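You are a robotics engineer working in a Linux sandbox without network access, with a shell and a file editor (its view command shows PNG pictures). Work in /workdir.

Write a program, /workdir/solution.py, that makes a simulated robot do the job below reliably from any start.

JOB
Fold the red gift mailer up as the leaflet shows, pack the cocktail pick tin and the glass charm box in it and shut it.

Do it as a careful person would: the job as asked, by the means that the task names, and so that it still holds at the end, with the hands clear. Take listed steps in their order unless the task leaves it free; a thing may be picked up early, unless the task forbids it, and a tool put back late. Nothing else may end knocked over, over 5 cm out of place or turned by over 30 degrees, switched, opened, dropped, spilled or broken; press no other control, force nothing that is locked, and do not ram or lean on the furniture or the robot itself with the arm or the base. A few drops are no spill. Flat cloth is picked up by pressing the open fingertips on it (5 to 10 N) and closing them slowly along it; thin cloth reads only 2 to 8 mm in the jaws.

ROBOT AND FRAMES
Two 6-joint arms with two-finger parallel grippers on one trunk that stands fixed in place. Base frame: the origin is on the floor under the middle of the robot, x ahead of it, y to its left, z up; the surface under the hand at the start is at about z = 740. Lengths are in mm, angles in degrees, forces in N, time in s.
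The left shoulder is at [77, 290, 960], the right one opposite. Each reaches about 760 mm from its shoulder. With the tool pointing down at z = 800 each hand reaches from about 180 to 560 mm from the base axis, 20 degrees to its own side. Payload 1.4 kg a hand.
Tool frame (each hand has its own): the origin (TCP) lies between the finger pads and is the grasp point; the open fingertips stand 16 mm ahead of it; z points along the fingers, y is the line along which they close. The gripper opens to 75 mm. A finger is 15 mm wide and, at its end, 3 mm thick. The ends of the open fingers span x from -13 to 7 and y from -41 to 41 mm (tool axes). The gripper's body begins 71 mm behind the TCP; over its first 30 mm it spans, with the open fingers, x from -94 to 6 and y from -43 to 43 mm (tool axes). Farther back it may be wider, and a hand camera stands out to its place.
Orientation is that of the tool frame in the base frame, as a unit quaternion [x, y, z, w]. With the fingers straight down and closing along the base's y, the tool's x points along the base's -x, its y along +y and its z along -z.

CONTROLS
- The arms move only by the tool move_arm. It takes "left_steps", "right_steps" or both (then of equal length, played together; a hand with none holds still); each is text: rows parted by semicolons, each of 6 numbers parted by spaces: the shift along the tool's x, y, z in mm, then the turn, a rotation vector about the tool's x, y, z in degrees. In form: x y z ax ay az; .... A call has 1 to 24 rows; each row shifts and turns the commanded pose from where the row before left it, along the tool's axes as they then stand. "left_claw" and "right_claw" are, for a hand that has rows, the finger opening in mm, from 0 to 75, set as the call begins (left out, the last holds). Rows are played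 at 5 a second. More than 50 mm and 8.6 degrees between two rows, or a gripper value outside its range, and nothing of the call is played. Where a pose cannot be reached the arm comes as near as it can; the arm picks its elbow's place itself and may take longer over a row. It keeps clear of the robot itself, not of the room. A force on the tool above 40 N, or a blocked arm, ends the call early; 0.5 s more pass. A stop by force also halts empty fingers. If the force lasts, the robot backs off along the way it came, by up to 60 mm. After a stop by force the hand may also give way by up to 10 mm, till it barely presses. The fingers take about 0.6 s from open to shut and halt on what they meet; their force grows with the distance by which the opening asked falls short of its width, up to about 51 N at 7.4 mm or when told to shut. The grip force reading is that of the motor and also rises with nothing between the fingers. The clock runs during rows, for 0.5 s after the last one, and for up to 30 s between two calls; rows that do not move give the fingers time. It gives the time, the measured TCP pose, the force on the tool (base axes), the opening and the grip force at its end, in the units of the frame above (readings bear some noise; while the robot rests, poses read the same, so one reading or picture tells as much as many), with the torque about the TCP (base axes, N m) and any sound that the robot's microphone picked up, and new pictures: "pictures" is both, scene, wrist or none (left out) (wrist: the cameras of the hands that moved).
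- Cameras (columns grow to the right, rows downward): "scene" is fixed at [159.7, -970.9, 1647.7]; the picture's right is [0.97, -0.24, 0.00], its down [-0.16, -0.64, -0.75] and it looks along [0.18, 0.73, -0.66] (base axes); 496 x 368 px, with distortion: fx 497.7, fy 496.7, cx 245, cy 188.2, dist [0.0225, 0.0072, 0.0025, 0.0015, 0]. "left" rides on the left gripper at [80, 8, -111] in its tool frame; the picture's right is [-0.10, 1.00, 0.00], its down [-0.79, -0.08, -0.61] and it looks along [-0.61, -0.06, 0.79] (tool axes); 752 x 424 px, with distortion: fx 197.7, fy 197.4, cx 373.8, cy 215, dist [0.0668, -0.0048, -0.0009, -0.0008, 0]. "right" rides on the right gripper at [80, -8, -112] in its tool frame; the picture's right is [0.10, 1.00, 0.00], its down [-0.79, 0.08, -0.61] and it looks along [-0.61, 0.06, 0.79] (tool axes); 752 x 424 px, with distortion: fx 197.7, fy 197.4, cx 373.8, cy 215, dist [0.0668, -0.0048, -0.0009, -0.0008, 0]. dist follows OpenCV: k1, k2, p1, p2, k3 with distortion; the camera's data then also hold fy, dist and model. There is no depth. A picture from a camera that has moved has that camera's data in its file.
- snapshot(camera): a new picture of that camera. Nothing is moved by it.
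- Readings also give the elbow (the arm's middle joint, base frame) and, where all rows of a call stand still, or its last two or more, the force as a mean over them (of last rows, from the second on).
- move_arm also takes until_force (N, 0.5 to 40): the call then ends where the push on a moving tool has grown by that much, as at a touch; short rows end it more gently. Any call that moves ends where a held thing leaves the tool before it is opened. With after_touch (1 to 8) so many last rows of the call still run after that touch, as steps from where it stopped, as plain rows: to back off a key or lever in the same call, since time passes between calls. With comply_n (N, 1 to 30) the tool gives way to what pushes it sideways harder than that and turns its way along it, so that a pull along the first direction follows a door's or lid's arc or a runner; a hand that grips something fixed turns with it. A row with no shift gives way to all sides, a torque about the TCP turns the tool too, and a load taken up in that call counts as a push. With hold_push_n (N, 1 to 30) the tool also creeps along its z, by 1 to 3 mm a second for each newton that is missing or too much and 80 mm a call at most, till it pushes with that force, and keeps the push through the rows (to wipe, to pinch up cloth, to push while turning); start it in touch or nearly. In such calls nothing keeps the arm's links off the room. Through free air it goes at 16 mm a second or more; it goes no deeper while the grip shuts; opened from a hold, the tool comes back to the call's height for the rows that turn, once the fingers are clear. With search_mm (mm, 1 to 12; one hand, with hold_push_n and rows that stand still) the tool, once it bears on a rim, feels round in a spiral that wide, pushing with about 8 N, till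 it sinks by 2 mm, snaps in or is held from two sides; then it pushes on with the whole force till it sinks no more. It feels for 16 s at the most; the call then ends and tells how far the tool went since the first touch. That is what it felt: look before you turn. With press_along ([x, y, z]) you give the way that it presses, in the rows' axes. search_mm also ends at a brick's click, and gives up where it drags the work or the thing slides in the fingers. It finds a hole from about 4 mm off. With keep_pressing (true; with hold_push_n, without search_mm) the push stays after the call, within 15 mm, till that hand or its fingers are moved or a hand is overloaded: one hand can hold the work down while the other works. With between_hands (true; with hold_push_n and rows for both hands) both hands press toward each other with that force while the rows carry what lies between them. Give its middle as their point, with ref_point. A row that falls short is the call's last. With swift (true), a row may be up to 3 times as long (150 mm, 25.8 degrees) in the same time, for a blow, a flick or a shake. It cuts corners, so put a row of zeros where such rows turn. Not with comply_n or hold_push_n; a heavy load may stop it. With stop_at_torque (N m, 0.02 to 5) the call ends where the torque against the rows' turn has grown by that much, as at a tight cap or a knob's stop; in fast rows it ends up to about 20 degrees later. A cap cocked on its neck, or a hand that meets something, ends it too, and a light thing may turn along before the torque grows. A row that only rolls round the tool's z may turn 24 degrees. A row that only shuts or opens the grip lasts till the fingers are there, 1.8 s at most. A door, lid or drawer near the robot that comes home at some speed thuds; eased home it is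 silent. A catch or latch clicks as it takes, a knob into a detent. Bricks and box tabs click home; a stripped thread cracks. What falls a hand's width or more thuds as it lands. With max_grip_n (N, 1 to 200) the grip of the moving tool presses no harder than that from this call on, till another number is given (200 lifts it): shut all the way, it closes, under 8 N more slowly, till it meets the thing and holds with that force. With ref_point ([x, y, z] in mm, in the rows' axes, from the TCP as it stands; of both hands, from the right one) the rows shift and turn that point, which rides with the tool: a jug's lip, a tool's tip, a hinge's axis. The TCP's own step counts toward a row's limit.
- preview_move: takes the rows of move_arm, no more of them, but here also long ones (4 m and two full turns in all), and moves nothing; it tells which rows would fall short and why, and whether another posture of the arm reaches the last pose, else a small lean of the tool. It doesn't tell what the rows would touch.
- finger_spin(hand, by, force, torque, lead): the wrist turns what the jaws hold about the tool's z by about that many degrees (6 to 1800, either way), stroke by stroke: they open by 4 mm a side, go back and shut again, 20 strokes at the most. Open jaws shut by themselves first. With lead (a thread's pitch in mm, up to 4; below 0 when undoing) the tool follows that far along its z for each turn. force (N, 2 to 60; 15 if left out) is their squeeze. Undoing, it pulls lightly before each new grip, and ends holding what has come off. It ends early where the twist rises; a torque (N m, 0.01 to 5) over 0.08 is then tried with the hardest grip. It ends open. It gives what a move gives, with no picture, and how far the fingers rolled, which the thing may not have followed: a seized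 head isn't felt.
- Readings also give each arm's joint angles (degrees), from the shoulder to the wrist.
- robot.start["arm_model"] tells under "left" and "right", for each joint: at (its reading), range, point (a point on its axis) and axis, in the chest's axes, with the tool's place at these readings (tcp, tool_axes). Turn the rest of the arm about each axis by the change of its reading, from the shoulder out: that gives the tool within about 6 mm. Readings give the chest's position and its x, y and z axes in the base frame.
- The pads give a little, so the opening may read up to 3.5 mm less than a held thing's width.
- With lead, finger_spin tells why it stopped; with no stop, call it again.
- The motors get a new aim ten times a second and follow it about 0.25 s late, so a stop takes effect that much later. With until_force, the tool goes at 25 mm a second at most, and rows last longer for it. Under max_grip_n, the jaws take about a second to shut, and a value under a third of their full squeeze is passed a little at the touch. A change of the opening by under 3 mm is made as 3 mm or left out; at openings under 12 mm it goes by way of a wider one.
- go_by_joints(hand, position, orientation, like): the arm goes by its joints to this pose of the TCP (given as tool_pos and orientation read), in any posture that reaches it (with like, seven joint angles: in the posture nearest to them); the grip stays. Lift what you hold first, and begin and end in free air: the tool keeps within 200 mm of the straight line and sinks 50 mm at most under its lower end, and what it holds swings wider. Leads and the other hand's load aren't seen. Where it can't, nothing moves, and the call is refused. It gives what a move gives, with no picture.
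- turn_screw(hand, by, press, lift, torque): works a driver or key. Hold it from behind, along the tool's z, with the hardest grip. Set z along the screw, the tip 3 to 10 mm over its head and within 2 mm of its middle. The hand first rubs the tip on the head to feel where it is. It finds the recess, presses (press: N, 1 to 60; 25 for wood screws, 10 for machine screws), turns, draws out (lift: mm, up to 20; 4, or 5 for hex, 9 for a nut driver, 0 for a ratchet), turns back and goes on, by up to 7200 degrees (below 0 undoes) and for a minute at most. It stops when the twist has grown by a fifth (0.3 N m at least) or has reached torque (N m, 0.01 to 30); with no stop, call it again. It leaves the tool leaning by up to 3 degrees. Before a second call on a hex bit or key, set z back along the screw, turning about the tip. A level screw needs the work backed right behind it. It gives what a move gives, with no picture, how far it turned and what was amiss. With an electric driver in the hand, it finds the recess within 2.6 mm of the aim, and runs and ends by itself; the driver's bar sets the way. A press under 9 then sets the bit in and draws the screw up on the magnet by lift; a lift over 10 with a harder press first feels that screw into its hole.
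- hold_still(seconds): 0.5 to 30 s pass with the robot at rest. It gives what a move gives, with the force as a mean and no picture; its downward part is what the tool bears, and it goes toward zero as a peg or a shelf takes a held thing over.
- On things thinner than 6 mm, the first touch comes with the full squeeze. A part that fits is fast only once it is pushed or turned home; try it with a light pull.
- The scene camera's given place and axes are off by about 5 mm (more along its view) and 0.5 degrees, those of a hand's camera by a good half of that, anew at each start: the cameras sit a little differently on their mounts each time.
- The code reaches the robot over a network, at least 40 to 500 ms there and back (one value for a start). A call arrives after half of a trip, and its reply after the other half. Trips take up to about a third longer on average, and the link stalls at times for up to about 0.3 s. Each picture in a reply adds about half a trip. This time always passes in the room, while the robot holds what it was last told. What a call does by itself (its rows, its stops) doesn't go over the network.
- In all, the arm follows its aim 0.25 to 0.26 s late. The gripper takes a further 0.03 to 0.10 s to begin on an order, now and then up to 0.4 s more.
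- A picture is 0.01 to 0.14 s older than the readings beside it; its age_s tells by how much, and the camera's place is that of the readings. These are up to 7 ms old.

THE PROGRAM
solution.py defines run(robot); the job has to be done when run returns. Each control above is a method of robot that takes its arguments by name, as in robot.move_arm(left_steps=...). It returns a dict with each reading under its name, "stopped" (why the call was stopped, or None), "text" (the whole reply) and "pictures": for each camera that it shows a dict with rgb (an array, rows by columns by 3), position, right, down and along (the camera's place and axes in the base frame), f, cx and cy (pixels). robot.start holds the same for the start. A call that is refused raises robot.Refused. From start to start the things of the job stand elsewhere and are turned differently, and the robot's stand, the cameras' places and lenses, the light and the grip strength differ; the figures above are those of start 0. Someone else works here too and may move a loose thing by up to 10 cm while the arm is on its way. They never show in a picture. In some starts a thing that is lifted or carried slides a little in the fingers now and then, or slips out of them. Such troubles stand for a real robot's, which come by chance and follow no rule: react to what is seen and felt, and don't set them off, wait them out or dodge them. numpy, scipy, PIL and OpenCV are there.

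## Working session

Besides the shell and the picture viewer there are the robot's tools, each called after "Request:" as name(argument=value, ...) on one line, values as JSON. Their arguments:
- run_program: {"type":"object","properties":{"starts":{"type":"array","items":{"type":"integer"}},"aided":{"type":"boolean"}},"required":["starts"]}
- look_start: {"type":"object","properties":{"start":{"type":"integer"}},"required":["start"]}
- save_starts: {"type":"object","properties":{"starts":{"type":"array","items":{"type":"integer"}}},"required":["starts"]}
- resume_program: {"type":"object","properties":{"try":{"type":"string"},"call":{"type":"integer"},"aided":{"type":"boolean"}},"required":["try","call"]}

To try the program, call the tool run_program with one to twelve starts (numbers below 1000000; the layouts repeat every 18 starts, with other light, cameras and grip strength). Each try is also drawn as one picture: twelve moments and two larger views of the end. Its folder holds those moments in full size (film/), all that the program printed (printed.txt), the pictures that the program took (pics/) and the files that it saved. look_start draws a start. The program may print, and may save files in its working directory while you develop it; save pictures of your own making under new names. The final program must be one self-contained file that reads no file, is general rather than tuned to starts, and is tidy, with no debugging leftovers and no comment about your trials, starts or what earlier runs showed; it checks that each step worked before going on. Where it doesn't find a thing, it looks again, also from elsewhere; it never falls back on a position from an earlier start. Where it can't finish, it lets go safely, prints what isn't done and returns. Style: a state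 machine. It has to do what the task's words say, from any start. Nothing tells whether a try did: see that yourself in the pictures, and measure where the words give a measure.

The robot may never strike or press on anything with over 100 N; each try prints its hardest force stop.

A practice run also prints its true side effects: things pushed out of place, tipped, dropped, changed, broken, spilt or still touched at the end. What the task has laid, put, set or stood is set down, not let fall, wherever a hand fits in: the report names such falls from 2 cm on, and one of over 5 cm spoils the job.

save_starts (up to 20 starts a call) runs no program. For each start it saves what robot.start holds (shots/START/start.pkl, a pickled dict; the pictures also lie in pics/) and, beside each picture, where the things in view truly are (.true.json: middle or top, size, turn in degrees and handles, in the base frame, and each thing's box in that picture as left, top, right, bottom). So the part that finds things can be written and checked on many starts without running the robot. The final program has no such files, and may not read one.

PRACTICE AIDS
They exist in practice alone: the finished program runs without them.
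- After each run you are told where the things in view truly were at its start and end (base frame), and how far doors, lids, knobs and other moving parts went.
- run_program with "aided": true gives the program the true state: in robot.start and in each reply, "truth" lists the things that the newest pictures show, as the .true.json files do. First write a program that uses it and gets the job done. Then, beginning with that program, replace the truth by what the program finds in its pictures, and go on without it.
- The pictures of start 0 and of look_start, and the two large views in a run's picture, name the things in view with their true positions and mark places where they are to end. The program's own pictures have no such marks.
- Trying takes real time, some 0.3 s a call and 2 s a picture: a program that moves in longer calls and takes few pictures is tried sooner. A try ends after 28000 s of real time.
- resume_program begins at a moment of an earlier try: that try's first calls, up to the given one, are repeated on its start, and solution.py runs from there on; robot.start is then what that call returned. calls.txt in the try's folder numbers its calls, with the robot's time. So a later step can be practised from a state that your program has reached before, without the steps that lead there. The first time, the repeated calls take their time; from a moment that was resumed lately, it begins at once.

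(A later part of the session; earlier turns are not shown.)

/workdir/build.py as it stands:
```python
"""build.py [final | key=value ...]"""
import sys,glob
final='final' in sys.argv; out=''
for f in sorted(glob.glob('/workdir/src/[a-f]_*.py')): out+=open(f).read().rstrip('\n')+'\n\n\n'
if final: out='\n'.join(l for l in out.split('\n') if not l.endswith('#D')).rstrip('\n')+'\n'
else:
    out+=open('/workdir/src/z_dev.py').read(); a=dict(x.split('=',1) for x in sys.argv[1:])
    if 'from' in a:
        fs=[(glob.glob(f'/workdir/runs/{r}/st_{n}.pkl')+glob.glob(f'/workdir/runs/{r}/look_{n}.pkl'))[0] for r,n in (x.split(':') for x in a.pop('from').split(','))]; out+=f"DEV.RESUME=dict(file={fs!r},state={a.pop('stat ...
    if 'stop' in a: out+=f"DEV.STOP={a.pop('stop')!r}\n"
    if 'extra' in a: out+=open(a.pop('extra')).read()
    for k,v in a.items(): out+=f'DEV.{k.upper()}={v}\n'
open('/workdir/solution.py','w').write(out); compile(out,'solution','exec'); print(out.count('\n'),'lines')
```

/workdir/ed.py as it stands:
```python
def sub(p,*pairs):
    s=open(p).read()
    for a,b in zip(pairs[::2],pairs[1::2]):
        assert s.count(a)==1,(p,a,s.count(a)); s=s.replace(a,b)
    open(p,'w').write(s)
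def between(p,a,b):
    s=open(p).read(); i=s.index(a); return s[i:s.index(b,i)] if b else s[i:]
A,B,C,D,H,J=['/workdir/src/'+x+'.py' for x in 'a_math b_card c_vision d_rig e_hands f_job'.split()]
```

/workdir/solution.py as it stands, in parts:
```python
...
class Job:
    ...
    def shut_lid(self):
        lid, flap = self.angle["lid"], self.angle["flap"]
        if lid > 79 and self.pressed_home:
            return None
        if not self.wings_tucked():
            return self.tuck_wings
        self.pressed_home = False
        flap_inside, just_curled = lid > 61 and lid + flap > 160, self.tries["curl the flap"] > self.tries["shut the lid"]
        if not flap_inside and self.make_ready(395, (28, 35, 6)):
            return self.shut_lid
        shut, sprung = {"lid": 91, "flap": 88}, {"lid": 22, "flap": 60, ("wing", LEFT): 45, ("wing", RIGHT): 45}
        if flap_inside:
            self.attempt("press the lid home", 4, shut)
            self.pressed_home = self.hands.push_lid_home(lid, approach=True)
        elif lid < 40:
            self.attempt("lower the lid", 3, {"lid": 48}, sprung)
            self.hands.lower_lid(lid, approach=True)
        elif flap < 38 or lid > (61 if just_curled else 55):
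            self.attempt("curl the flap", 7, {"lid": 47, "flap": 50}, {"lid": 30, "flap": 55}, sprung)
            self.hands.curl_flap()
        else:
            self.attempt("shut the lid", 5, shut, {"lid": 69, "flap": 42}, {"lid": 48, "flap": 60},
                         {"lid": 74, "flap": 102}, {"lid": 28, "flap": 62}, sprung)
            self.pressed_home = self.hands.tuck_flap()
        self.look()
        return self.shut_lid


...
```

```bash
cd /workdir && cat src/d_rig.py
```

```text
# ---------------------------------------------------------------- the arms

JOINTS = [0, 1, 3, 4, 5, 6]
FINGERTIP = vec(0, 0, 16)
SERVO_GAIN = vec(80, 80, 80, 10, 10, 10)            # N m per radian
LINK_FLEX = vec(0.05, 0.03, 0.08, 0.55, 0.3, 0.3)   # degrees per N m that the readings miss
FRICTION_LAG = vec(0.4, 0.8, 0.6, 0.45, 0.45, 0.35)  # degrees


def solid(points):
    """A convex solid, as points along the lines between its corners."""
    return np.array([a + (b - a) * t for a, b in itertools.combinations(np.array(points, float), 2)
                     for t in (0, 0.25, 0.5, 0.75, 1)])


def block(xs, ys, zs):
    return solid(list(itertools.product(xs, ys, zs)))


FINGER = solid([(x, y, 19) for x in (-10, 10) for y in (-3, 6)]
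               + [(x, y, -58) for x in (-100, 10) for y in (-3, 32)])
PALM = block((-100, 12), (-75, 75), (-56, -100))
WRIST = block((-85, -5), (-40, 40), (-100, -210))
CAMERA = block((0, 115), (-32, 32), (-92, -148))
JOINT = block((-45, 45), (-45, 45), (-45, 45))
TRUNK = block((-100, 166), (-430, 430), (790, 878))


class Step:
    """A waypoint in the mailer's frame: a fingertip's place, the tool's axes and the force it is to exert.

    finger is the offset of that fingertip along the tool's y.
    """

    def __init__(self, at, axes, force=NO_FORCE, finger=0.0):
        self.at, self.axes, self.finger = np.array(at, float), axes, finger
        self.force = np.array(force, float)


class Arm:
    """An arm's kinematics, its calibration, and the soft joints' give and lag."""

    def __init__(self, side, start):
        self.side, self.name = side, NAME[side]
        model, chest = start["arm_model"][self.name], np.array(start["chest position"])
        self.zero, self.range = np.array(model["at"])[JOINTS], np.array(model["range"])[JOINTS]
        self.points = np.array(model["point"])[JOINTS] + chest
        self.axes = np.array([unit(axis) for axis in np.array(model["axis"])[JOINTS]])
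        self.tcp = np.array(model["tcp"]) + chest
        self.tool_axes = Rotation.from_matrix(np.array(model["tool_axes"]).T).as_matrix()
        self.calibration = np.zeros(12)   # joint offsets, then the camera's shift and turn on its mount
        self.lag, self.trim, self.torque = np.zeros(6), np.zeros(6), np.zeros(6)
        self.nudge = np.zeros(3)
        self.read(start)
        self.command = self.pose
        self.restart()

    def read(self, reply):
        self.pose = (np.array(reply[self.name + "_tool_pos"], float),
                     Rotation.from_quat(reply[self.name + "_orientation"]).as_matrix())
        self.joints = self.inverse(*self.pose, np.array(reply[self.name + "_joint angles"])[JOINTS])
        self.opening = reply[self.name + "_opening"]

    def restart(self):
        """Gives up the last waypoint for the present pose."""
        self.aimed_joints, self.torque, self.nudge = self.joints, np.zeros(6), np.zeros(3)
        place, axes = self.true_pose()
        self.aim = place + axes @ FINGERTIP, axes, NO_FORCE

    def chain(self, joints):
        """The TCP, the tool's axes, and each joint's point and axis."""
        turn, shift, points, axes = np.eye(3), np.zeros(3), [], []
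        for point, axis, angle in zip(self.points, self.axes, joints - self.zero):
            points.append(turn @ point + shift)
            axes.append(turn @ axis)
            joint = rotation(axis * angle)
            shift, turn = shift + turn @ (point - joint @ point), turn @ joint
        return turn @ self.tcp + shift, turn @ self.tool_axes, np.array(points), np.array(axes)

    def inverse(self, place, tool_axes, joints):
        joints = np.array(joints, float)
        for _ in range(30):
            now, now_axes, points, axes = self.chain(joints)
            error = np.r_[place - now, 3 * rotvec(tool_axes @ now_axes.T)]
            if error @ error < 1e-4:
                break
            jacobian = np.vstack([np.radians(np.cross(axes, now - points)).T, 3 * axes.T])
            step = np.linalg.solve(jacobian.T @ jacobian + 1e-3 * np.eye(6), jacobian.T @ error)
            joints += step * min(1, 25 / abs(step).max())
        return joints

    def sag(self, joints):
        """How far the links bend under their own weight, as joint angles."""
        _, tool_axes, p, axes = self.chain(joints)
        masses = vec(0, 1.2, 1.0, 0.45, 0.4, 0.7)[:, None]
        centres = np.array([p[0], (p[1] + p[2]) / 2, (p[2] + p[3]) / 2, p[4], p[5], p[5] + 40 * tool_axes[:, 2]])
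        moments = np.array([(masses[i:] * (centres[i:] - p[i])).sum(0) for i in range(6)])
        return 9.81e-3 * np.cross(moments, axes)[:, 2] * LINK_FLEX * (0, 1, 1, 1, 1, 0)

    def true_pose(self):
        return self.chain(self.joints + self.calibration[:6] + self.sag(self.joints) - self.torque * LINK_FLEX)[:2]

    def levers(self, joints):
        """Joint torque (N m) for each newton at the fingertips."""
        place, tool_axes, points, axes = self.chain(joints)
        return np.cross(axes, place + tool_axes @ FINGERTIP - points) / 1000

    def posture(self, tip, axes):
        """The joints for a pose, with the wrist's roll taken within its range."""
        joints = self.inverse(tip - axes @ FINGERTIP, axes, self.zero)
        joints[5] = (joints[5] + 180) % 360 - 180
        return joints

    def margin(self, tip, axes):
        """How far the joints stay from their stops (degrees) with the fingertips at tip; negative out of reach."""
        joints = self.posture(tip, axes)
        place, reached = self.chain(joints)[:2]
        miss = norm(place + reached @ FINGERTIP - tip)
        return -miss if miss > 1 else min((joints - self.range[:, 0]).min(), (self.range[:, 1] - joints).min())

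    def joints_for(self, tip, axes, near):
        """The joint readings at which the fingertips truly lie at tip."""
        true = self.inverse(tip - axes @ FINGERTIP, axes, near + self.calibration[:6])
        return true - self.calibration[:6] - self.sag(true)

    def plan(self, goals, stride, twist):
        """Rows that carry the fingertips through the goals, leading them so far as to exert each goal's force."""
        tip, axes, force = self.aim
        joints, rows, command = self.joints_for(tip, axes, self.joints), [], self.command
        for goal_tip, goal_axes, goal_force in self.with_wide_turns_split(goals):
            turn = rotvec(axes.T @ goal_axes)
            count = max(norm(goal_tip - tip) / stride, norm(turn) / twist, norm(goal_force - force) / 2.5)
            for t in np.linspace(0, 1, max(1, int(np.ceil(count - 0.05))) + 1)[1:]:
                before = joints
                joints = self.joints_for(tip + (goal_tip - tip) * t, axes @ rotation(turn * t), joints)
                self.lag = np.clip(self.lag + 2 * (joints - before), -FRICTION_LAG, FRICTION_LAG)
                self.torque = self.bearable(joints, self.levers(joints) @ (force + (goal_force - force) * t))
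                lead = np.degrees(self.torque / SERVO_GAIN) + self.torque * LINK_FLEX + self.lag + self.trim
                last, command = command, self.chain(np.clip(joints + lead, *(self.range + (2, -2)).T))[:2]
                rows += rows_between(last, command)
            tip, axes, force = goal_tip, goal_axes, goal_force
        self.aim, self.aimed_joints = (tip, axes, force), joints
        return rows

    def with_wide_turns_split(self, goals):
        """Puts a goal halfway into each wide turn, so that the wrist rolls the way round that its range allows."""
        for last, goal in zip([self.aim, *goals], goals):
            if norm(rotvec(last[1].T @ goal[1])) > 100:
                halfway = self.chain((self.posture(*last[:2]) + self.posture(*goal[:2])) / 2)[1]
                yield (last[0] + goal[0]) / 2, halfway, goal[2]
            yield goal

    def follow(self, rows):
        """Keeps track of the commanded pose through rows that were played."""
        for row in rows:
            place, axes = self.command
            self.command = place + axes @ row[:3], axes @ rotation(row[3:])

    def reaches_aim(self):
        """Tells whether the last waypoint lies within the joints' ranges, or all but."""
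        joints = np.clip(self.aimed_joints + self.calibration[:6], *self.range.T)
        place, axes = self.chain(joints)[:2]
        return norm(place + axes @ FINGERTIP - self.aim[0]) < 30

    def bearable(self, joints, torque):
        """Scales torque down so that the command stays within the lead that the controller allows."""
        place, axes = self.chain(joints)[:2]
        led, led_axes = self.chain(joints + np.degrees(torque / SERVO_GAIN))[:2]
        return torque / max(1, norm(led - place) / 118, norm(rotvec(axes.T @ led_axes)) / 22.5)

    def mount(self, picture):
        """The hand camera's given axes and place in the tool's frame."""
        (place, axes), (camera, eye) = self.pose, given_camera(picture)
        return axes.T @ camera, axes.T @ (eye - place)

    def camera(self, mount, joints, calibration):
        place, axes = self.chain(joints + calibration[:6] + self.sag(joints))[:2]
        return axes @ rotation(calibration[9:]) @ mount[0], place + axes @ (mount[1] + calibration[6:9])

    def solids(self, own_camera):
        place, axes = self.true_pose()
        finger = FINGER + self.opening / 2 * V
        parts = [finger, finger * (1, -1, 1), PALM, WRIST] + ([] if own_camera else [CAMERA])
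        points = self.chain(self.joints)[2]
        links = [] if own_camera else [np.vstack([JOINT + a, JOINT + b]) for a, b in zip(points[1:], points[2:])]
        return [part @ axes.T + place for part in parts] + links


def rows_between(pose, goal):
    (place, axes), turn = pose, rotvec(pose[1].T @ goal[1])
    count = max(1, int(np.ceil(max(norm(goal[0] - place) / 49, norm(turn) / 8.5))))
    return [np.r_[(axes @ rotation(turn * i / count)).T @ (goal[0] - place), turn] / count for i in range(count)]


def given_camera(picture):
    return np.column_stack([picture["right"], picture["down"], picture["along"]]), np.array(picture["position"], float)


class Rig:
    """Moves the fingertips in the mailer's frame and takes calibrated pictures."""

    def __init__(self, robot, mailer):
        self.robot, self.mailer, self.reply = robot, mailer, robot.start
        self.arms = {side: Arm(side, robot.start) for side in SIDES}
        self.scene = given_camera(robot.start["pictures"]["scene"])
        self.sightings, self.clicks, self.load = [], 0, None

    def call(self, control, **arguments):
        try:
            self.reply = getattr(self.robot, control)(**arguments)
        except self.robot.Refused as refusal:
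            self.restart(SIDES)
            raise Trouble(f"a move was refused: {refusal}") from refusal
        for arm in self.arms.values():
            arm.read(self.reply)
        self.clicks += sum(line.count("click") for line in self.reply["text"].split("\n") if line.startswith("heard"))
        DEV.called(self, control, arguments)  #D

    def restart(self, sides):
        for side in sides:
            self.arms[side].restart()

    def tip(self, side, finger=0.0):
        (origin, frame), (place, axes) = self.mailer.frame(), self.arms[side].true_pose()
        return frame.T @ (place + axes @ (FINGERTIP + finger * V) - origin)

    def axes(self, side):
        """The aimed axes of a tool."""
        return self.mailer.frame()[1].T @ self.arms[side].aim[1]

    def aimed(self, side):
        """The waypoint that a hand was last sent to."""
        (origin, frame), (tip, axes, force) = self.mailer.frame(), self.arms[side].aim
        return Step(frame.T @ (tip - origin), frame.T @ axes, frame.T @ force)

    def fixed(self, x, y, height, axes, force=NO_FORCE):
        """A waypoint that is given in the base frame, with its height over the table."""
        origin, frame = self.mailer.frame()
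        return Step(frame.T @ (vec(x, y, TABLE + height) - origin), frame.T @ axes, force)

    def go(self, ways, claws=None, stride=35, twist=7.5, rest=0, grip=None, pictures=None, retries=2, exact=True):
        """Plays a waypoint, or a list of them, for each hand in ways; claws are finger openings by hand.

        Unless exact, a pose out of reach is let pass.
        """
        origin, frame = self.mailer.frame()
        ways = {side: way if isinstance(way, list) else [way] for side, way in ways.items()}
        rows = {side: self.arms[side].plan(
            [(origin + frame @ (step.at - step.finger * step.axes[:, 1]), frame @ step.axes, frame @ step.force)
             for step in way], stride, twist) for side, way in ways.items()}
        if exact and not all(self.arms[side].reaches_aim() for side in rows):
            self.restart(rows)
            raise Trouble("a pose is out of reach")
        count = max(map(len, rows.values())) + rest
        for first in range(0, count, 24):
            last = min(count, first + 24)
            hitch = self.play({side: (own + [np.zeros(6)] * count)[first:last] for side, own in rows.items()},
                              claws or {}, grip, pictures if last == count else None)
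            if hitch:
                ends = {side: self.aimed(side) for side in SIDES}
                self.restart(SIDES)
                if retries and "left the tool" in hitch:
                    return self.go(ends, claws, stride, twist, rest, grip, pictures, retries - 1, exact)
                if exact or self.reply["stopped"]:
                    raise Trouble(hitch)
                return

    def play(self, rows, claws, grip=None, pictures=None):
        """Makes one move and keeps track of the commanded poses. Tells why the move ended early, if it did."""
        arguments = {NAME[side] + "_claw": float(opening) for side, opening in claws.items()}
        for side, own in rows.items():
            arguments[NAME[side] + "_steps"] = ";".join(" ".join(f"{x:.3f}" for x in row) for row in own)
        arguments.update({key: value for key, value in (("max_grip_n", grip), ("pictures", pictures)) if value})
        self.call("move_arm", **arguments)
        if self.reply["stopped"]:
            for arm in self.arms.values():
                arm.command = arm.pose
            return self.reply["stopped"]
        short = re.search(r"(left|right) hand out of reach.*?row (\d+).*?short by ([\d.]+) mm", self.reply["text"])
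        for side, own in rows.items():
            own = own[:int(short[2])] if short else own
            if short and short[1] == NAME[side]:
                own[-1] = own[-1] * max(0.0, 1 - float(short[3]) / (norm(own[-1][:3]) + 1e-6))
            self.arms[side].follow(own)
        return short and "a pose was out of reach"

    def claw(self, sides, opening, grip=200, rows=3):
        """Sets the fingers while the hands keep still."""
        self.play({side: [np.zeros(6)] * rows for side in sides}, dict.fromkeys(sides, opening), grip)
        if self.reply["stopped"]:
            ends = {side: self.aimed(side) for side in SIDES}
            self.restart(SIDES)
            self.go(ends, dict.fromkeys(sides, opening), rest=rows)

    def settle(self, ways, within=1.5, **options):
        """Goes as go does, then trims away what the soft joints fell short by."""
        self.go(ways, **options)
        ends = {side: way[-1] if isinstance(way, list) else way for side, way in ways.items()}
        off = [side for side, end in ends.items() if norm(end.at - self.tip(side, end.finger)) > within]
        for side in off:
            arm = self.arms[side]
            arm.trim = np.clip(arm.trim + 0.8 * (arm.aimed_joints - arm.joints), -2.5, 2.5)
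        if off:
            self.go({side: ends[side] for side in off})

    def track(self, steps, limit=4, gain=0.6, level=False, **options):
        """Goes to one waypoint a hand, and builds up a small extra force against the error that is left."""
        self.go({side: Step(step.at, step.axes, step.force + self.arms[side].nudge, step.finger)
                 for side, step in steps.items()}, **options)
        keep = vec(1, 1, not level)
        for side, step in steps.items():
            error = keep * (step.at - self.tip(side, step.finger))
            nudge = self.arms[side].nudge + gain * keep * (self.stiffness(side) @ error)
            self.arms[side].nudge = nudge / max(1, norm(nudge) / limit)

    def stiffness(self, side):
        frame, levers = self.mailer.frame()[1], self.arms[side].levers(self.arms[side].joints)
        return frame.T @ np.linalg.inv(levers.T @ (levers / SERVO_GAIN[:, None])) @ frame / 1000

    def relax(self, *sides):
        for side in sides:
            self.arms[side].nudge = np.zeros(3)

    def lift(self, sides, height):
        """Takes the force off the hands and raises them."""
        self.relax(*sides)
        self.go({side: [Step(self.tip(side) + rise * Z, self.axes(side)) for rise in (0, height)] for side in sides})

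    def wait(self, seconds):
        self.call("hold_still", seconds=seconds)

    def take_pictures(self):
        self.play(both([np.zeros(6)]), {}, pictures="both")

    def views(self, doubt=(1.5, 0.4)):
        """The pictures of the last move, by camera, with the hand cameras where the calibration puts them."""
        views = {}
        for name, picture in self.reply["pictures"].items():
            solids = [TRUNK] + [part for arm in self.arms.values() for part in arm.solids(arm.name == name)]
            if name == "scene":
                views[name] = View(picture, *self.scene, (0.5, 0.03), solids)
            for side, arm in self.arms.items():
                if arm.name == name:
                    camera = arm.camera(arm.mount(picture), arm.joints, arm.calibration)
                    views[side] = View(picture, *camera, doubt, solids)
        return views

    def sight(self, side):
        """Fits the last picture of a hand camera to the flat blank and keeps it for the calibration."""
        view, arm = self.views((15, 4))[side], self.arms[side]
        share, info = refine(self.mailer, [view], reaches=(32, 22, 14, 8, 4, 3), place_doubt=1e-3)
        DEV.sighted(self, side, view, share)  #D
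        if share > 0.7:
            spread = np.linalg.inv(info)[3:9, 3:9] + np.diag(vec(0.8, 0.8, 0.8, 0.2, 0.2, 0.2) ** 2)
            self.sightings.append((side, arm.mount(self.reply["pictures"][arm.name]), arm.joints,
                                   view.axes, view.eye, np.linalg.inv(np.linalg.cholesky(spread))))

    def sight_both(self):
        for side in SIDES:
            self.sight(side)

    def blank_unmoved(self):
        """Tells from the last scene picture whether the blank still lies where it is believed to."""
        believed = self.mailer.place
        share = refine(self.mailer, [self.views()["scene"]], reaches=(6, 4, 3))[0]
        moved, self.mailer.place = abs(self.mailer.place - believed), believed
        return share > 0.6 and (moved < (4, 4, 1.2)).all()

    def calibrate(self):
        """Solves for both arms' calibrations and for the shift and turn by which the scene camera is off."""
        pivot = vec(350, 0, TABLE)
        doubt = np.r_[np.tile([1.5, 1.5, 1.5, 2.5, 2, 2.5, 1.5, 1.5, 2, 0.3, 0.3, 0.3], 2), 8, 8, 0.7]

        def corrected(axes, eye, x):
            turn = rotation(x[26] * Z)
            return turn @ axes, pivot + turn @ (eye - pivot) + vec(*x[24:26], 0)

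        def errors(x):
            parts = [x / doubt]
            for side, mount, joints, axes, eye, weight in self.sightings:
                axes, eye = corrected(axes, eye, x)
                own_axes, own_eye = self.arms[side].camera(mount, joints, x[:12] if side == LEFT else x[12:24])
                error = weight @ np.r_[own_eye - eye, rotvec(own_axes @ axes.T)]
                parts.append(error / (1 + error @ error / 50) ** 0.25)
            return np.concatenate(parts)

        x = np.r_[self.arms[LEFT].calibration, self.arms[RIGHT].calibration, 0, 0, 0]
        for _ in range(5):
            error = errors(x)
            jacobian = np.stack([(errors(x + 0.02 * e) - error) / 0.02 for e in np.eye(27)], 1)
            x -= np.linalg.lstsq(jacobian, error, rcond=None)[0]
        DEV.log("calibration", x[:12], x[12:24], x[24:], np.linalg.norm(errors(x)[27:].reshape(-1, 6), axis=1))  #D
        self.arms[LEFT].calibration, self.arms[RIGHT].calibration = x[:12], x[12:24]
        self.scene = corrected(*self.scene, x)
        self.sightings = [(*old[:3], *corrected(*old[3:5], x), old[5]) for old in self.sightings]
        self.mailer.place = np.r_[corrected(np.eye(3), self.mailer.frame()[0], x)[1][:2], self.mailer.place[2] + x[26]]
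```

```bash
cd /workdir && python3 - <<'E'
from ed import *
sub(J,'''        flap_inside, just_curled = lid > 61 and lid + flap > 160, self.tries["curl the flap"] > self.tries["shut the lid"]
''','''        flap_inside = lid > 61 and lid + flap > 160
        just_curled = self.tries["curl the flap"] > self.tries["shut the lid"]
''')
E
python3 build.py && tail -5 solution.py | cut -c1-200; cat s.sh; cat l.sh; cat src/z_dev.py | cut -c1-220
```

```text
2022 lines
        return seen
_run=run
def run(robot):
    try: _run(robot)
    except Exception: DEV.log(traceback.format_exc()); print(traceback.format_exc())
# s.sh RUNGLOB : states, looks, troubles
for d in runs/$1*; do echo "#### $d"; grep -E '===|LOOK|item|OVERR|>>|Trace|Error' $d/out.txt | sed 's/ real=[0-9]*//' | cut -c1-${2:-200}; done
# l.sh RUN... : the squeeze phase
for r in "$@"; do echo "## $r"; grep -E "squeeze|tuck_flap|push_lid_home|===|>>|LOOK|shove" runs/${r}_start*/out.txt | sed 's/_flap:[0-9]*//; s/ L([^)]*)e([^)]*)o0//; s/ lfe=.*//; s/push_lid_home:[0-9]*/home/' | cut -c1-110; done
import pickle, sys, os, time, traceback
np.set_printoptions(precision=1, suppress=True, linewidth=250)
TN={'front':'front wall','back':'back wall','lid':'lid','flap':'tuck flap'}
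for _s in SIDES:
    for _a,_b in (('front ear','front ear'),('back ear','back ear'),('outer','outer wall'),('rim','wall top'),('inner','inner wall'),('wing','lid wing')): TN[_a,_s]=NAME[_s]+' '+_b
SH={k:({'front':'fw','back':'bw','lid':'l','flap':'tf'}[k] if isinstance(k,str) else NAME[k[1]][0]+{'front ear':'fe','back ear':'be','outer':'ow','rim':'wt','inner':'iw','wing':'lw'}[k[0]]) for k in TN}
class DEV:
    n=0; T={}; shown={}; out=None; RESUME={}; STOP=None; OVERRIDE=False; KEEP=True; job=None
    @staticmethod
    def log(*a):
        if DEV.out is None: DEV.out=open('out.txt','w')
        print(*a,file=DEV.out,flush=True)
    @staticmethod
    def take(r):
        for t in r.get('truth',[]): DEV.T[t['name'].replace('red gift mailer ','')]=dict(t,n=DEV.n)
    @staticmethod
    def tang(fresh=True): return {k:DEV.T[n]['now'] for k,n in TN.items() if n in DEV.T and (DEV.T[n]['n']==DEV.n or not fresh)}
    @staticmethod
    def tplace():
        m=DEV.T.get('red gift mailer'); return None if m is None or m['n']!=DEV.n else vec(*m['centre'][:2],m['yaw'])
    @staticmethod
    def called(rig,control,args):
        DEV.n+=1; DEV.take(rig.reply); f=sys._getframe(2); w=[]
        while f and f.f_code.co_name!='run':
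            if f.f_code.co_name not in ('go','play','call','settle','track','<dictcomp>'): w.append(f'{f.f_code.co_name}:{f.f_lineno}')
            f=f.f_back
        o=f"{DEV.n} {'<'.join(w[:2] if w[0].split(':')[0] in ('claw','lift','swing','pin','wait','slide','carry') else w[:1])}"; org,fr=rig.mailer.frame()
        for s,a in rig.arms.items():
            if a.name+'_steps' in args or control!='move_arm':
                t=rig.tip(s); o+=' %s(%.0f %.0f %.0f)e(%.0f %.0f %.0f)o%.0f'%(a.name[0].upper(),*t,*(t-fr.T@(a.aim[0]-org)),a.opening)
        for k,v in DEV.tang().items():
            if abs(v-DEV.shown.get(k,0))>=2.5: o+=' %s=%.0f'%(SH[k],v); DEV.shown[k]=v
        p=DEV.tplace()
        if p is not None:
            m=DEV.T['red gift mailer']; o+=' M(%.0f %.0f y%.0f%s)'%(*(fr.T@vec(*(p-rig.mailer.place)[:2],0))[:2],p[2]-rig.mailer.place[2],' t%d'%m['tilt'] if m['tilt'] else '')
        ex=[l for l in rig.reply['text'].split('\n') if l and not l.startswith(('clock','left_','right_','chest','left joints allow','right joints allow','stops so far'))]
        DEV.log(o.replace('-0 ','0 ').replace('-0)','0)'),*(['>>',ex] if ex else []))
    @staticmethod
    def state(job):
        h=job.hands
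        return dict(mailer=vars(job.mailer),items=[vars(i) for i in job.items],packed=[job.items.index(i) for i in job.packed],
            job={k:v for k,v in vars(job).items() if k not in ('mailer','angle','hands','items','packed')},
            hands={k:v for k,v in vars(h).items() if k not in ('robot','mailer','reply','arms')},arms={s:vars(a) for s,a in h.arms.items()},n=DEV.n,T=DEV.T,clock=h.reply['clock'])
    @staticmethod
    def restore(job,d):
        job.mailer.place=d['mailer']['place']; job.angle.update(d['mailer']['angle'])
        for i,v in zip(job.items,d['items']): vars(i).update(v)
        job.packed=[job.items[i] for i in d['packed']]; vars(job).update(d['job']); job.outcomes=d['job'].get('outcomes',[{}]); vars(job.hands).update(d['hands'])
        for s,a in job.hands.arms.items(): vars(a).update(d['arms'][s])
        DEV.n=d['n']; DEV.T=d['T']
    @staticmethod
    def begin(job,state):
        DEV.job=job; DEV.t0=time.time(); DEV.take(job.hands.reply)
        if DEV.RESUME:
            d=min((pickle.load(open(f,'rb')) for f in DEV.RESUME['file']),key=lambda d:abs(d['clock']-job.hands.reply['clock'])+sum(norm(d['arms'][s]['pose'][0]-a.pose[0]) for s,a in job.hands.arms.items())); DEV.restore
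            return getattr(job,DEV.RESUME.get('state') or d['state'])
        return state
    @staticmethod
    def enter(job,state):
        pickle.dump(dict(DEV.state(job),state=state.__name__),open(f'st_{DEV.n}.pkl','wb'))
        DEV.log(f'=== {DEV.n} {state.__name__} t={job.hands.reply["clock"]:.0f} real={time.time()-DEV.t0:.0f}',job.mailer.place,' '.join('%s=%.0f'%(SH[k],v) for k,v in DEV.tang(False).items() if abs(v)>2))
        if state.__name__==DEV.STOP: raise Failure('dev stop')
    @staticmethod
    def sighted(rig,side,view,share):
        a=rig.arms[side]; ax,eye=a.camera(a.mount(rig.reply['pictures'][a.name]),a.joints,a.calibration)
        DEV.log('  sight',a.name,'%.2f'%share,view.eye-eye,rotvec(view.axes@ax.T))
    @staticmethod
    def item(rig,item):
        t=DEV.T.get(item.name)
        if t and t['n']==DEV.n: DEV.log('  item',item.name,item.place,'err',item.place[:2]-t['centre'][:2],'%.0f'%((item.place[2]-t['yaw']+90)%180-90))
    @staticmethod
    def before(job):
        if DEV.KEEP: pickle.dump(dict(DEV.state(job),reply=job.hands.reply,kind=sys._getframe(1).f_code.co_name,creases=sys._getframe(1).f_locals.get('creases')),open(f'look_{DEV.n}.pkl','wb'))
    @staticmethod
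    def after(job,seen):
        p=DEV.tplace(); ta=DEV.tang(); m=job.mailer
        if p is None: DEV.log('  LOOK',seen,m.place,' '.join('%s=%.0f'%(SH[k],v) for k,v in m.angle.items() if k in SH and abs(v)>2)); return seen
        e=m.place-p; bad={k:v for k,v in ta.items() if abs(m.angle[k]-v)>4}
        DEV.log('  LOOK',seen,'est',' '.join('%s=%.0f'%(SH[k],m.angle[k]) for k in ('front','back','lid','flap') if abs(m.angle[k])>2),'err',e,' '.join('%s=%.0f/%.0f'%(SH[k],m.angle[k],v) for k,v in bad.items()),'base %.
        if DEV.OVERRIDE:
            for k,v in bad.items():
                if abs(m.angle[k]-v)>6: m.angle[k]=v
            return True
        return seen
_run=run
def run(robot):
    try: _run(robot)
    except Exception: DEV.log(traceback.format_exc()); print(traceback.format_exc())
```

Request:
run_program(starts=[45,46,47,48,49,50,51,52,53,55,58,59], aided=true)

```text
start 45: the program ran to its end; ended at 997 s after 427 calls; force stops 0; side effects: none; picture: runs/097_start45/film.png
truly, at the start (base frame, mm): red gift mailer middle [267.0, 127.0, 741.0], turned -71.0 degrees; cocktail pick tin middle [377.0, 374.0, 749.0], turned -24.0 degrees; red gift mailer inside top [271.0, 129.0, 743.0], turned -71.0 degrees; glass charm box middle [388.0, -214.0, 750.0], turned -151.0 degrees; red gift mailer right outer wall middle [308.0, 9.0, 741.0], turned to -0.0 degrees (shut 90.0, open 0.0); red gift mailer right front ear middle [223.0, -10.0, 741.0], turned to -0.0 degrees (shut 90.0, open 0.0); red gift mailer right wall top middle [320.0, -23.0, 741.0], turned to 0.0 degrees (shut 90.0, open 0.0); red gift mailer right inner wall middle [331.0, -56.0, 741.0], turned to 0.0 degrees (shut 90.0, open 0.0); red gift mailer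 right back ear middle [387.0, 48.0, 741.0], turned to 0.0 degrees (shut 90.0, open 0.0); red gift mailer front wall middle [184.0, 98.0, 741.0], turned to 0.0 degrees (shut 90.0, open 0.0); red gift mailer left back ear middle [310.0, 265.0, 741.0], turned to 0.0 degrees (shut 90.0, open 0.0); red gift mailer left outer wall middle [225.0, 245.0, 741.0], turned to -0.0 degrees (shut 90.0, open 0.0); red gift mailer left wall top middle [214.0, 278.0, 741.0], turned to 0.0 degrees (shut 90.0, open 0.0); red gift mailer left inner wall middle [202.0, 310.0, 741.0], turned to 0.0 degrees (shut 90.0, open 0.0); red gift mailer back wall middle [350.0, 157.0, 741.0], turned to -0.0 degrees (shut 90.0, open 0.0); red gift mailer left lid wing middle [397.0, 285.0, 741.0], turned to 0.0 degrees (shut 90.0, open 0.0)
truly, at the end (base frame, mm): red gift mailer right wall top middle [384.0, -99.0, 805.0], turned to 79.5 degrees (shut 90.0, open 0.0); red gift mailer left wall top middle [387.0, 81.0, 805.0], turned to 80.5 degrees (shut 90.0, open 0.0); red gift mailer right outer wall middle [384.0, -102.0, 773.0], turned to 89.7 degrees (shut 90.0, open 0.0); red gift mailer right inner wall middle [384.0, -95.0, 775.0], turned to 99.8 degrees (shut 90.0, open 0.0); red gift mailer left outer wall middle [387.0, 85.0, 773.0], turned to 89.6 degrees (shut 90.0, open 0.0); red gift mailer left inner wall middle [387.0, 78.0, 775.0], turned to 98.7 degrees (shut 90.0, open 0.0); red gift mailer lid middle [386.0, -9.0, 802.0], turned to 91.5 degrees (shut 90.0, open 0.0); red gift mailer front wall middle [328.0, -8.0, 773.0], turned to 89.3 degrees (shut 90.0, open 0.0); mailer leaflet middle [722.0, 160.0, 873.0], turned -94.0 degrees
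truly, parts that move: red gift mailer right outer wall turns from 90 (shut) to 0 (open) degrees: -0 at the start, -0 to 90.4 on the way, 89.7 at the end; red gift mailer right front ear turns from 90 (shut) to 0 (open) degrees: -0 at the start, -11.6 to 148.8 on the way, 89.5 at the end; red gift mailer right wall top turns from 90 (shut) to 0 (open) degrees: 0 at the start, -0.4 to 99.2 on the way, 79.5 at the end; red gift mailer right inner wall turns from 90 (shut) to 0 (open) degrees: 0 at the start, 0 to 104.2 on the way, 99.8 at the end; red gift mailer right back ear turns from 90 (shut) to 0 (open) degrees: 0 at the start, -22.4 to 151.1 on the way, 89.5 at the end; red gift mailer front wall turns from 90 (shut) to 0 (open) degrees: 0 at the start, 0 to 140.5 on the way, 89.3 at the end; red gift mailer left back ear turns from 90 (shut) to 0 (open) degrees: 0 at the start, -22.4 to 157.1 on the way, 89.5 at the end; red gift mailer left outer wall turns from 90 (shut) to 0 (open) degrees: -0 at the start, -0.8 to 90.4 on the way, 89.6 at the end
The mailer is folded, packed and shut.

start 46: the program ran to its end; ended at 1050 s after 470 calls; force stops 0; side effects: none; picture: runs/097_start46/film.png
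truly, at the start (base frame, mm): red gift mailer middle [364.0, 6.0, 741.0], turned -83.0 degrees; cocktail pick tin middle [413.0, 258.0, 749.0], turned -40.0 degrees; red gift mailer inside top [368.0, 6.0, 743.0], turned -83.0 degrees; glass charm box middle [423.0, -311.0, 750.0], turned -116.0 degrees; red gift mailer left outer wall middle [349.0, 130.0, 741.0], turned to -0.0 degrees (shut 90.0, open 0.0); red gift mailer left front ear middle [264.0, 109.0, 741.0], turned to -0.0 degrees (shut 90.0, open 0.0); red gift mailer left wall top middle [344.0, 165.0, 741.0], turned to 0.0 degrees (shut 90.0, open 0.0); red gift mailer left inner wall middle [340.0, 199.0, 741.0], turned to 0.0 degrees (shut 90.0, open 0.0); red gift mailer front wall middle [277.0, -5.0, 741.0], turned to 0.0 degrees (shut 90.0, open 0.0); red gift mailer left back ear middle [436.0, 131.0, 741.0], turned to 0.0 degrees (shut 90.0, open 0.0); red gift mailer back wall middle [452.0, 17.0, 741.0], turned to -0.0 degrees (shut 90.0, open 0.0); red gift mailer right front ear middle [293.0, -119.0, 741.0], turned to -0.0 degrees (shut 90.0, open 0.0); red gift mailer right outer wall middle [380.0, -118.0, 741.0], turned to -0.0 degrees (shut 90.0, open 0.0); red gift mailer left lid wing middle [525.0, 132.0, 741.0], turned to 0.0 degrees (shut 90.0, open 0.0); red gift mailer right wall top middle [384.0, -153.0, 741.0], turned to 0.0 degrees (shut 90.0, open 0.0); red gift mailer right inner wall middle [389.0, -187.0, 741.0], turned to 0.0 degrees (shut 90.0, open 0.0)
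truly, at the end (base frame, mm): red gift mailer left wall top middle [404.0, 109.0, 805.0], turned to 79.5 degrees (shut 90.0, open 0.0); red gift mailer right wall top middle [404.0, -71.0, 805.0], turned to 78.9 degrees (shut 90.0, open 0.0); red gift mailer left outer wall middle [404.0, 113.0, 773.0], turned to 89.7 degrees (shut 90.0, open 0.0); red gift mailer left inner wall middle [404.0, 105.0, 775.0], turned to 99.8 degrees (shut 90.0, open 0.0); red gift mailer right outer wall middle [404.0, -74.0, 773.0], turned to 89.7 degrees (shut 90.0, open 0.0); red gift mailer right inner wall middle [404.0, -67.0, 775.0], turned to 100.3 degrees (shut 90.0, open 0.0); red gift mailer right lid wing middle [405.0, -63.0, 779.0], turned to 89.0 degrees (shut 90.0, open 0.0); red gift mailer lid middle [405.0, 19.0, 802.0], turned to 91.5 degrees (shut 90.0, open 0.0); red gift mailer front wall middle [347.0, 19.0, 773.0], turned to 89.3 degrees (shut 90.0, open 0.0)
truly, parts that move: red gift mailer left outer wall turns from 90 (shut) to 0 (open) degrees: -0 at the start, -0 to 90.4 on the way, 89.7 at the end; red gift mailer left front ear turns from 90 (shut) to 0 (open) degrees: -0 at the start, -10 to 149.1 on the way, 89.5 at the end; red gift mailer left wall top turns from 90 (shut) to 0 (open) degrees: 0 at the start, -0.4 to 99.4 on the way, 79.5 at the end; red gift mailer left inner wall turns from 90 (shut) to 0 (open) degrees: 0 at the start, -0.1 to 106.9 on the way, 99.8 at the end; red gift mailer front wall turns from 90 (shut) to 0 (open) degrees: 0 at the start, 0 to 139.7 on the way, 89.3 at the end; red gift mailer left back ear turns from 90 (shut) to 0 (open) degrees: 0 at the start, -12.2 to 149.8 on the way, 89.5 at the end; red gift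 mailer back wall turns from 90 (shut) to 0 (open) degrees: -0 at the start, -0 to 142 on the way, 90.7 at the end; red gift mailer right front ear turns from 90 (shut) to 0 (open) degrees: -0 at the start, -10 to 149.5 on the way, 89.5 at the end
The mailer is folded, packed and shut.

start 47: the program ran to its end; ended at 1014 s after 475 calls; force stops 0; side effects: none; picture: runs/097_start47/film.png
truly, at the start (base frame, mm): red gift mailer middle [343.0, 128.0, 741.0], turned -99.0 degrees; cocktail pick tin middle [379.0, 416.0, 749.0], turned -87.0 degrees; red gift mailer inside top [346.0, 127.0, 743.0], turned -99.0 degrees; glass charm box middle [363.0, -256.0, 750.0], turned -132.0 degrees; red gift mailer right inner wall middle [313.0, -64.0, 741.0], turned to 0.0 degrees (shut 90.0, open 0.0); red gift mailer right wall top middle [318.0, -30.0, 741.0], turned to 0.0 degrees (shut 90.0, open 0.0); red gift mailer right outer wall middle [323.0, 4.0, 741.0], turned to -0.0 degrees (shut 90.0, open 0.0); red gift mailer right front ear middle [239.0, 28.0, 741.0], turned to -0.0 degrees (shut 90.0, open 0.0); red gift mailer left wall top middle [367.0, 286.0, 741.0], turned to 0.0 degrees (shut 90.0, open 0.0); red gift mailer left front ear middle [275.0, 255.0, 741.0], turned to -0.0 degrees (shut 90.0, open 0.0); red gift mailer right back ear middle [410.0, 1.0, 741.0], turned to 0.0 degrees (shut 90.0, open 0.0); red gift mailer left inner wall middle [372.0, 320.0, 741.0], turned to 0.0 degrees (shut 90.0, open 0.0); red gift mailer left outer wall middle [362.0, 251.0, 741.0], turned to -0.0 degrees (shut 90.0, open 0.0); red gift mailer front wall middle [256.0, 141.0, 741.0], turned to 0.0 degrees (shut 90.0, open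 0.0); red gift mailer left back ear middle [446.0, 228.0, 741.0], turned to 0.0 degrees (shut 90.0, open 0.0); red gift mailer back wall middle [430.0, 114.0, 741.0], turned to -0.0 degrees (shut 90.0, open 0.0)
truly, at the end (base frame, mm): red gift mailer right wall top middle [415.0, -89.0, 805.0], turned to 80.3 degrees (shut 90.0, open 0.0); red gift mailer left wall top middle [407.0, 92.0, 805.0], turned to 79.7 degrees (shut 90.0, open 0.0); red gift mailer right outer wall middle [415.0, -92.0, 773.0], turned to 89.6 degrees (shut 90.0, open 0.0); red gift mailer left outer wall middle [406.0, 95.0, 773.0], turned to 89.6 degrees (shut 90.0, open 0.0); red gift mailer right inner wall middle [415.0, -85.0, 775.0], turned to 98.9 degrees (shut 90.0, open 0.0); red gift mailer left inner wall middle [407.0, 88.0, 775.0], turned to 99.6 degrees (shut 90.0, open 0.0); red gift mailer lid middle [411.0, 2.0, 802.0], turned to 91.5 degrees (shut 90.0, open 0.0); red gift mailer front wall middle [354.0, -1.0, 773.0], turned to 89.3 degrees (shut 90.0, open 0.0); red gift mailer tuck flap middle [357.0, -1.0, 772.0], turned to 88.1 degrees (shut 90.0, open 0.0); red gift mailer back wall middle [467.0, 4.0, 773.0], turned to 90.9 degrees (shut 90.0, open 0.0); mailer leaflet middle [732.0, 59.0, 873.0], turned -102.0 degrees
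truly, parts that move: red gift mailer right inner wall turns from 90 (shut) to 0 (open) degrees: 0 at the start, 0 to 106.2 on the way, 98.9 at the end; red gift mailer right wall top turns from 90 (shut) to 0 (open) degrees: 0 at the start, -0.4 to 98.3 on the way, 80.3 at the end; red gift mailer right outer wall turns from 90 (shut) to 0 (open) degrees: -0 at the start, -0 to 90.4 on the way, 89.6 at the end; red gift mailer right front ear turns from 90 (shut) to 0 (open) degrees: -0 at the start, -9.1 to 148.7 on the way, 89.5 at the end; red gift mailer left wall top turns from 90 (shut) to 0 (open) degrees: 0 at the start, -0.4 to 99.2 on the way, 79.7 at the end; red gift mailer left front ear turns from 90 (shut) to 0 (open) degrees: -0 at the start, -9.1 to 149.4 on the way, 89.5 at the end; red gift mailer right back ear turns from 90 (shut) to 0 (open) degrees: 0 at the start, -13.8 to 157.8 on the way, 89.5 at the end; red gift mailer left inner wall turns from 90 (shut) to 0 (open) degrees: 0 at the start, 0 to 105.3 on the way, 99.6 at the end
The mailer is folded, packed and shut.

start 48: the program ran to its end; ended at 1224 s after 496 calls; force stops 0; side effects: none; picture: runs/097_start48/film.png
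truly, at the start (base frame, mm): red gift mailer middle [269.0, -42.0, 741.0], turned -63.0 degrees; cocktail pick tin middle [361.0, 263.0, 749.0], turned 87.0 degrees; red gift mailer inside top [273.0, -40.0, 743.0], turned -63.0 degrees; glass charm box middle [351.0, -399.0, 750.0], turned 68.0 degrees; red gift mailer left back ear middle [294.0, 100.0, 741.0], turned to 0.0 degrees (shut 90.0, open 0.0); red gift mailer left outer wall middle [212.0, 69.0, 741.0], turned to -0.0 degrees (shut 90.0, open 0.0); red gift mailer left wall top middle [196.0, 100.0, 741.0], turned to 0.0 degrees (shut 90.0, open 0.0); red gift mailer back wall middle [347.0, -2.0, 741.0], turned to -0.0 degrees (shut 90.0, open 0.0); red gift mailer left inner wall middle [180.0, 131.0, 741.0], turned to 0.0 degrees (shut 90.0, open 0.0); red gift mailer left lid wing middle [376.0, 131.0, 741.0], turned to 0.0 degrees (shut 90.0, open 0.0); red gift mailer right inner wall middle [358.0, -215.0, 741.0], turned to 0.0 degrees (shut 90.0, open 0.0); red gift mailer left front ear middle [139.0, 21.0, 741.0], turned to -0.0 degrees (shut 90.0, open 0.0); red gift mailer right wall top middle [342.0, -184.0, 741.0], turned to 0.0 degrees (shut 90.0, open 0.0); red gift mailer right outer wall middle [326.0, -153.0, 741.0], turned to -0.0 degrees (shut 90.0, open 0.0); red gift mailer right front ear middle [244.0, -184.0, 741.0], turned to -0.0 degrees (shut 90.0, open 0.0); red gift mailer lid middle [424.0, 38.0, 741.0], turned to -0.0 degrees (shut 90.0, open 0.0)
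truly, at the end (base frame, mm): red gift mailer right wall top middle [409.0, -93.0, 805.0], turned to 80.4 degrees (shut 90.0, open 0.0); red gift mailer left wall top middle [400.0, 87.0, 805.0], turned to 79.1 degrees (shut 90.0, open 0.0); red gift mailer right outer wall middle [409.0, -97.0, 773.0], turned to 89.6 degrees (shut 90.0, open 0.0); red gift mailer right inner wall middle [409.0, -89.0, 775.0], turned to 98.9 degrees (shut 90.0, open 0.0); red gift mailer right lid wing middle [410.0, -85.0, 779.0], turned to 89.0 degrees (shut 90.0, open 0.0); red gift mailer left outer wall middle [400.0, 90.0, 773.0], turned to 89.7 degrees (shut 90.0, open 0.0); red gift mailer left inner wall middle [400.0, 83.0, 775.0], turned to 100.1 degrees (shut 90.0, open 0.0); red gift mailer lid middle [405.0, -3.0, 802.0], turned to 91.5 degrees (shut 90.0, open 0.0); red gift mailer front wall middle [348.0, -6.0, 773.0], turned to 89.3 degrees (shut 90.0, open 0.0); red gift mailer tuck flap middle [351.0, -6.0, 772.0], turned to 88.1 degrees (shut 90.0, open 0.0); mailer leaflet middle [716.0, 10.0, 873.0], turned -85.0 degrees
truly, parts that move: red gift mailer left back ear turns from 90 (shut) to 0 (open) degrees: 0 at the start, -11.4 to 152.7 on the way, 89.5 at the end; red gift mailer left outer wall turns from 90 (shut) to 0 (open) degrees: -0 at the start, -0.6 to 90.4 on the way, 89.7 at the end; red gift mailer left wall top turns from 90 (shut) to 0 (open) degrees: 0 at the start, -0.3 to 99.5 on the way, 79.1 at the end; red gift mailer back wall turns from 90 (shut) to 0 (open) degrees: -0 at the start, -0 to 141.8 on the way, 91.2 at the end; red gift mailer left inner wall turns from 90 (shut) to 0 (open) degrees: 0 at the start, 0 to 106.8 on the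 way, 100.1 at the end; red gift mailer left lid wing turns from 90 (shut) to 0 (open) degrees: 0 at the start, -0.8 to 89 on the way, 89 at the end; red gift mailer right inner wall turns from 90 (shut) to 0 (open) degrees: 0 at the start, 0 to 110.5 on the way, 98.9 at the end; red gift mailer left front ear turns from 90 (shut) to 0 (open) degrees: -0 at the start, -14.3 to 149.2 on the way, 89.5 at the end
The mailer is folded, packed and shut.

start 49: the program ran to its end; ended at 1022 s after 465 calls; force stops 0; side effects: none; picture: runs/097_start49/film.png
truly, at the start (base frame, mm): red gift mailer middle [347.0, -16.0, 741.0], turned -71.0 degrees; cocktail pick tin middle [508.0, 275.0, 749.0], turned 148.0 degrees; red gift mailer inside top [350.0, -15.0, 743.0], turned -71.0 degrees; glass charm box middle [484.0, -308.0, 750.0], turned 47.0 degrees; red gift mailer left outer wall middle [306.0, 102.0, 741.0], turned to -0.0 degrees (shut 90.0, open 0.0); red gift mailer left front ear middle [227.0, 65.0, 741.0], turned to -0.0 degrees (shut 90.0, open 0.0); red gift mailer left wall top middle [295.0, 135.0, 741.0], turned to 0.0 degrees (shut 90.0, open 0.0); red gift mailer left inner wall middle [284.0, 168.0, 741.0], turned to 0.0 degrees (shut 90.0, open 0.0); red gift mailer left back ear middle [391.0, 121.0, 741.0], turned to 0.0 degrees (shut 90.0, open 0.0); red gift mailer front wall middle [263.0, -44.0, 741.0], turned to 0.0 degrees (shut 90.0, open 0.0); red gift mailer back wall middle [430.0, 12.0, 741.0], turned to -0.0 degrees (shut 90.0, open 0.0); red gift mailer left lid wing middle [478.0, 140.0, 741.0], turned to 0.0 degrees (shut 90.0, open 0.0); red gift mailer right front ear middle [302.0, -153.0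, 741.0], turned to -0.0 degrees (shut 90.0, open 0.0); red gift mailer lid middle [512.0, 40.0, 741.0], turned to -0.0 degrees (shut 90.0, open 0.0); red gift mailer right outer wall middle [387.0, -134.0, 741.0], turned to -0.0 degrees (shut 90.0, open 0.0); red gift mailer right back ear middle [466.0, -97.0, 741.0], turned to 0.0 degrees (shut 90.0, open 0.0)
truly, at the end (base frame, mm): red gift mailer right wall top middle [408.0, -104.0, 805.0], turned to 81.2 degrees (shut 90.0, open 0.0); red gift mailer left wall top middle [413.0, 76.0, 805.0], turned to 79.6 degrees (shut 90.0, open 0.0); red gift mailer right outer wall middle [408.0, -107.0, 773.0], turned to 89.6 degrees (shut 90.0, open 0.0); red gift mailer right inner wall middle [408.0, -100.0, 775.0], turned to 98.1 degrees (shut 90.0, open 0.0); red gift mailer right lid wing middle [409.0, -96.0, 779.0], turned to 89.0 degrees (shut 90.0, open 0.0); red gift mailer left outer wall middle [413.0, 80.0, 773.0], turned to 89.6 degrees (shut 90.0, open 0.0); red gift mailer left inner wall middle [413.0, 73.0, 775.0], turned to 99.7 degrees (shut 90.0, open 0.0); red gift mailer lid middle [411.0, -14.0, 802.0], turned to 91.5 degrees (shut 90.0, open 0.0); red gift mailer front wall middle [353.0, -12.0, 773.0], turned to 89.3 degrees (shut 90.0, open 0.0); red gift mailer back wall middle [466.0, -15.0, 773.0], turned to 90.9 degrees (shut 90.0, open 0.0)
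truly, parts that move: red gift mailer left outer wall turns from 90 (shut) to 0 (open) degrees: -0 at the start, -0.2 to 90.4 on the way, 89.6 at the end; red gift mailer left front ear turns from 90 (shut) to 0 (open) degrees: -0 at the start, -14.3 to 149.6 on the way, 89.5 at the end; red gift mailer left wall top turns from 90 (shut) to 0 (open) degrees: 0 at the start, -0.3 to 99.5 on the way, 79.6 at the end; red gift mailer left inner wall turns from 90 (shut) to 0 (open) degrees: 0 at the start, 0 to 105.2 on the way, 99.7 at the end; red gift mailer left back ear turns from 90 (shut) to 0 (open) degrees: 0 at the start, -22.1 to 154.9 on the way, 89.5 at the end; red gift mailer front wall turns from 90 (shut) to 0 (open) degrees: 0 at the start, 0 to 141.8 on the way, 89.3 at the end; red gift mailer back wall turns from 90 (shut) to 0 (open) degrees: -0 at the start, -0 to 145.7 on the way, 90.9 at the end; red gift mailer left lid wing turns from 90 (shut) to 0 (open) degrees: 0 at the start, -1.4 to 89.2 on the way, 89 at the end
The mailer is folded, packed and shut.

start 50: the program ran to its end; ended at 980 s after 454 calls; force stops 0; side effects: none; picture: runs/097_start50/film.png
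truly, at the start (base frame, mm): red gift mailer middle [326.0, -2.0, 741.0], turned -113.0 degrees; cocktail pick tin middle [409.0, 259.0, 749.0], turned 137.0 degrees; red gift mailer inside top [330.0, -4.0, 743.0], turned -113.0 degrees; glass charm box middle [404.0, -378.0, 750.0], turned -154.0 degrees; red gift mailer right outer wall middle [278.0, -118.0, 741.0], turned to -0.0 degrees (shut 90.0, open 0.0); red gift mailer right wall top middle [264.0, -150.0, 741.0], turned to 0.0 degrees (shut 90.0, open 0.0); red gift mailer right back ear middle [362.0, -142.0, 741.0], turned to 0.0 degrees (shut 90.0, open 0.0); red gift mailer right inner wall middle [251.0, -181.0, 741.0], turned to 0.0 degrees (shut 90.0, open 0.0); red gift mailer right front ear middle [202.0, -75.0, 741.0], turned to -0.0 degrees (shut 90.0, open 0.0); red gift mailer front wall middle [246.0, 32.0, 741.0], turned to 0.0 degrees (shut 90.0, open 0.0); red gift mailer left front ear middle [291.0, 137.0, 741.0], turned to -0.0 degrees (shut 90.0, open 0.0); red gift mailer back wall middle [408.0, -37.0, 741.0], turned to -0.0 degrees (shut 90.0, open 0.0); red gift mailer right lid wing middle [447.0, -167.0, 741.0], turned to 0.0 degrees (shut 90.0, open 0.0); red gift mailer left outer wall middle [375.0, 113.0, 741.0], turned to -0.0 degrees (shut 90.0, open 0.0); red gift mailer left wall top middle [388.0, 145.0, 741.0], turned to 0.0 degrees (shut 90.0, open 0.0); red gift mailer lid middle [487.0, -70.0, 741.0], turned to -0.0 degrees (shut 90.0, open 0.0)
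truly, at the end (base frame, mm): red gift mailer left wall top middle [400.0, 92.0, 805.0], turned to 79.8 degrees (shut 90.0, open 0.0); red gift mailer right wall top middle [395.0, -89.0, 805.0], turned to 81.0 degrees (shut 90.0, open 0.0); red gift mailer left outer wall middle [401.0, 95.0, 773.0], turned to 89.6 degrees (shut 90.0, open 0.0); red gift mailer right outer wall middle [395.0, -92.0, 773.0], turned to 89.6 degrees (shut 90.0, open 0.0); red gift mailer left inner wall middle [400.0, 88.0, 775.0], turned to 99.4 degrees (shut 90.0, open 0.0); red gift mailer right inner wall middle [395.0, -85.0, 775.0], turned to 98.3 degrees (shut 90.0, open 0.0); red gift mailer lid middle [398.0, 1.0, 802.0], turned to 91.5 degrees (shut 90.0, open 0.0); red gift mailer front wall middle [341.0, 3.0, 773.0], turned to 89.3 degrees (shut 90.0, open 0.0); mailer leaflet middle [722.0, -22.0, 873.0], turned -79.0 degrees
truly, parts that move: red gift mailer right outer wall turns from 90 (shut) to 0 (open) degrees: -0 at the start, -0 to 90.4 on the way, 89.6 at the end; red gift mailer right wall top turns from 90 (shut) to 0 (open) degrees: 0 at the start, -0.4 to 98.1 on the way, 81 at the end; red gift mailer right back ear turns from 90 (shut) to 0 (open) degrees: 0 at the start, -15.8 to 153.8 on the way, 89.5 at the end; red gift mailer right inner wall turns from 90 (shut) to 0 (open) degrees: 0 at the start, 0 to 111.9 on the way, 98.3 at the end; red gift mailer right front ear turns from 90 (shut) to 0 (open) degrees: -0 at the start, -9.9 to 149.7 on the way, 89.5 at the end; red gift mailer front wall turns from 90 (shut) to 0 (open) degrees: 0 at the start, 0 to 139.7 on the way, 89.3 at the end; red gift mailer left front ear turns from 90 (shut)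 to 0 (open) degrees: -0 at the start, -9.9 to 149.6 on the way, 89.5 at the end; red gift mailer back wall turns from 90 (shut) to 0 (open) degrees: -0 at the start, -0 to 143.4 on the way, 91.2 at the end
The mailer is folded, packed and shut.

start 51: the program ran to its end; ended at 950 s after 417 calls; force stops 0; side effects: none; picture: runs/097_start51/film.png
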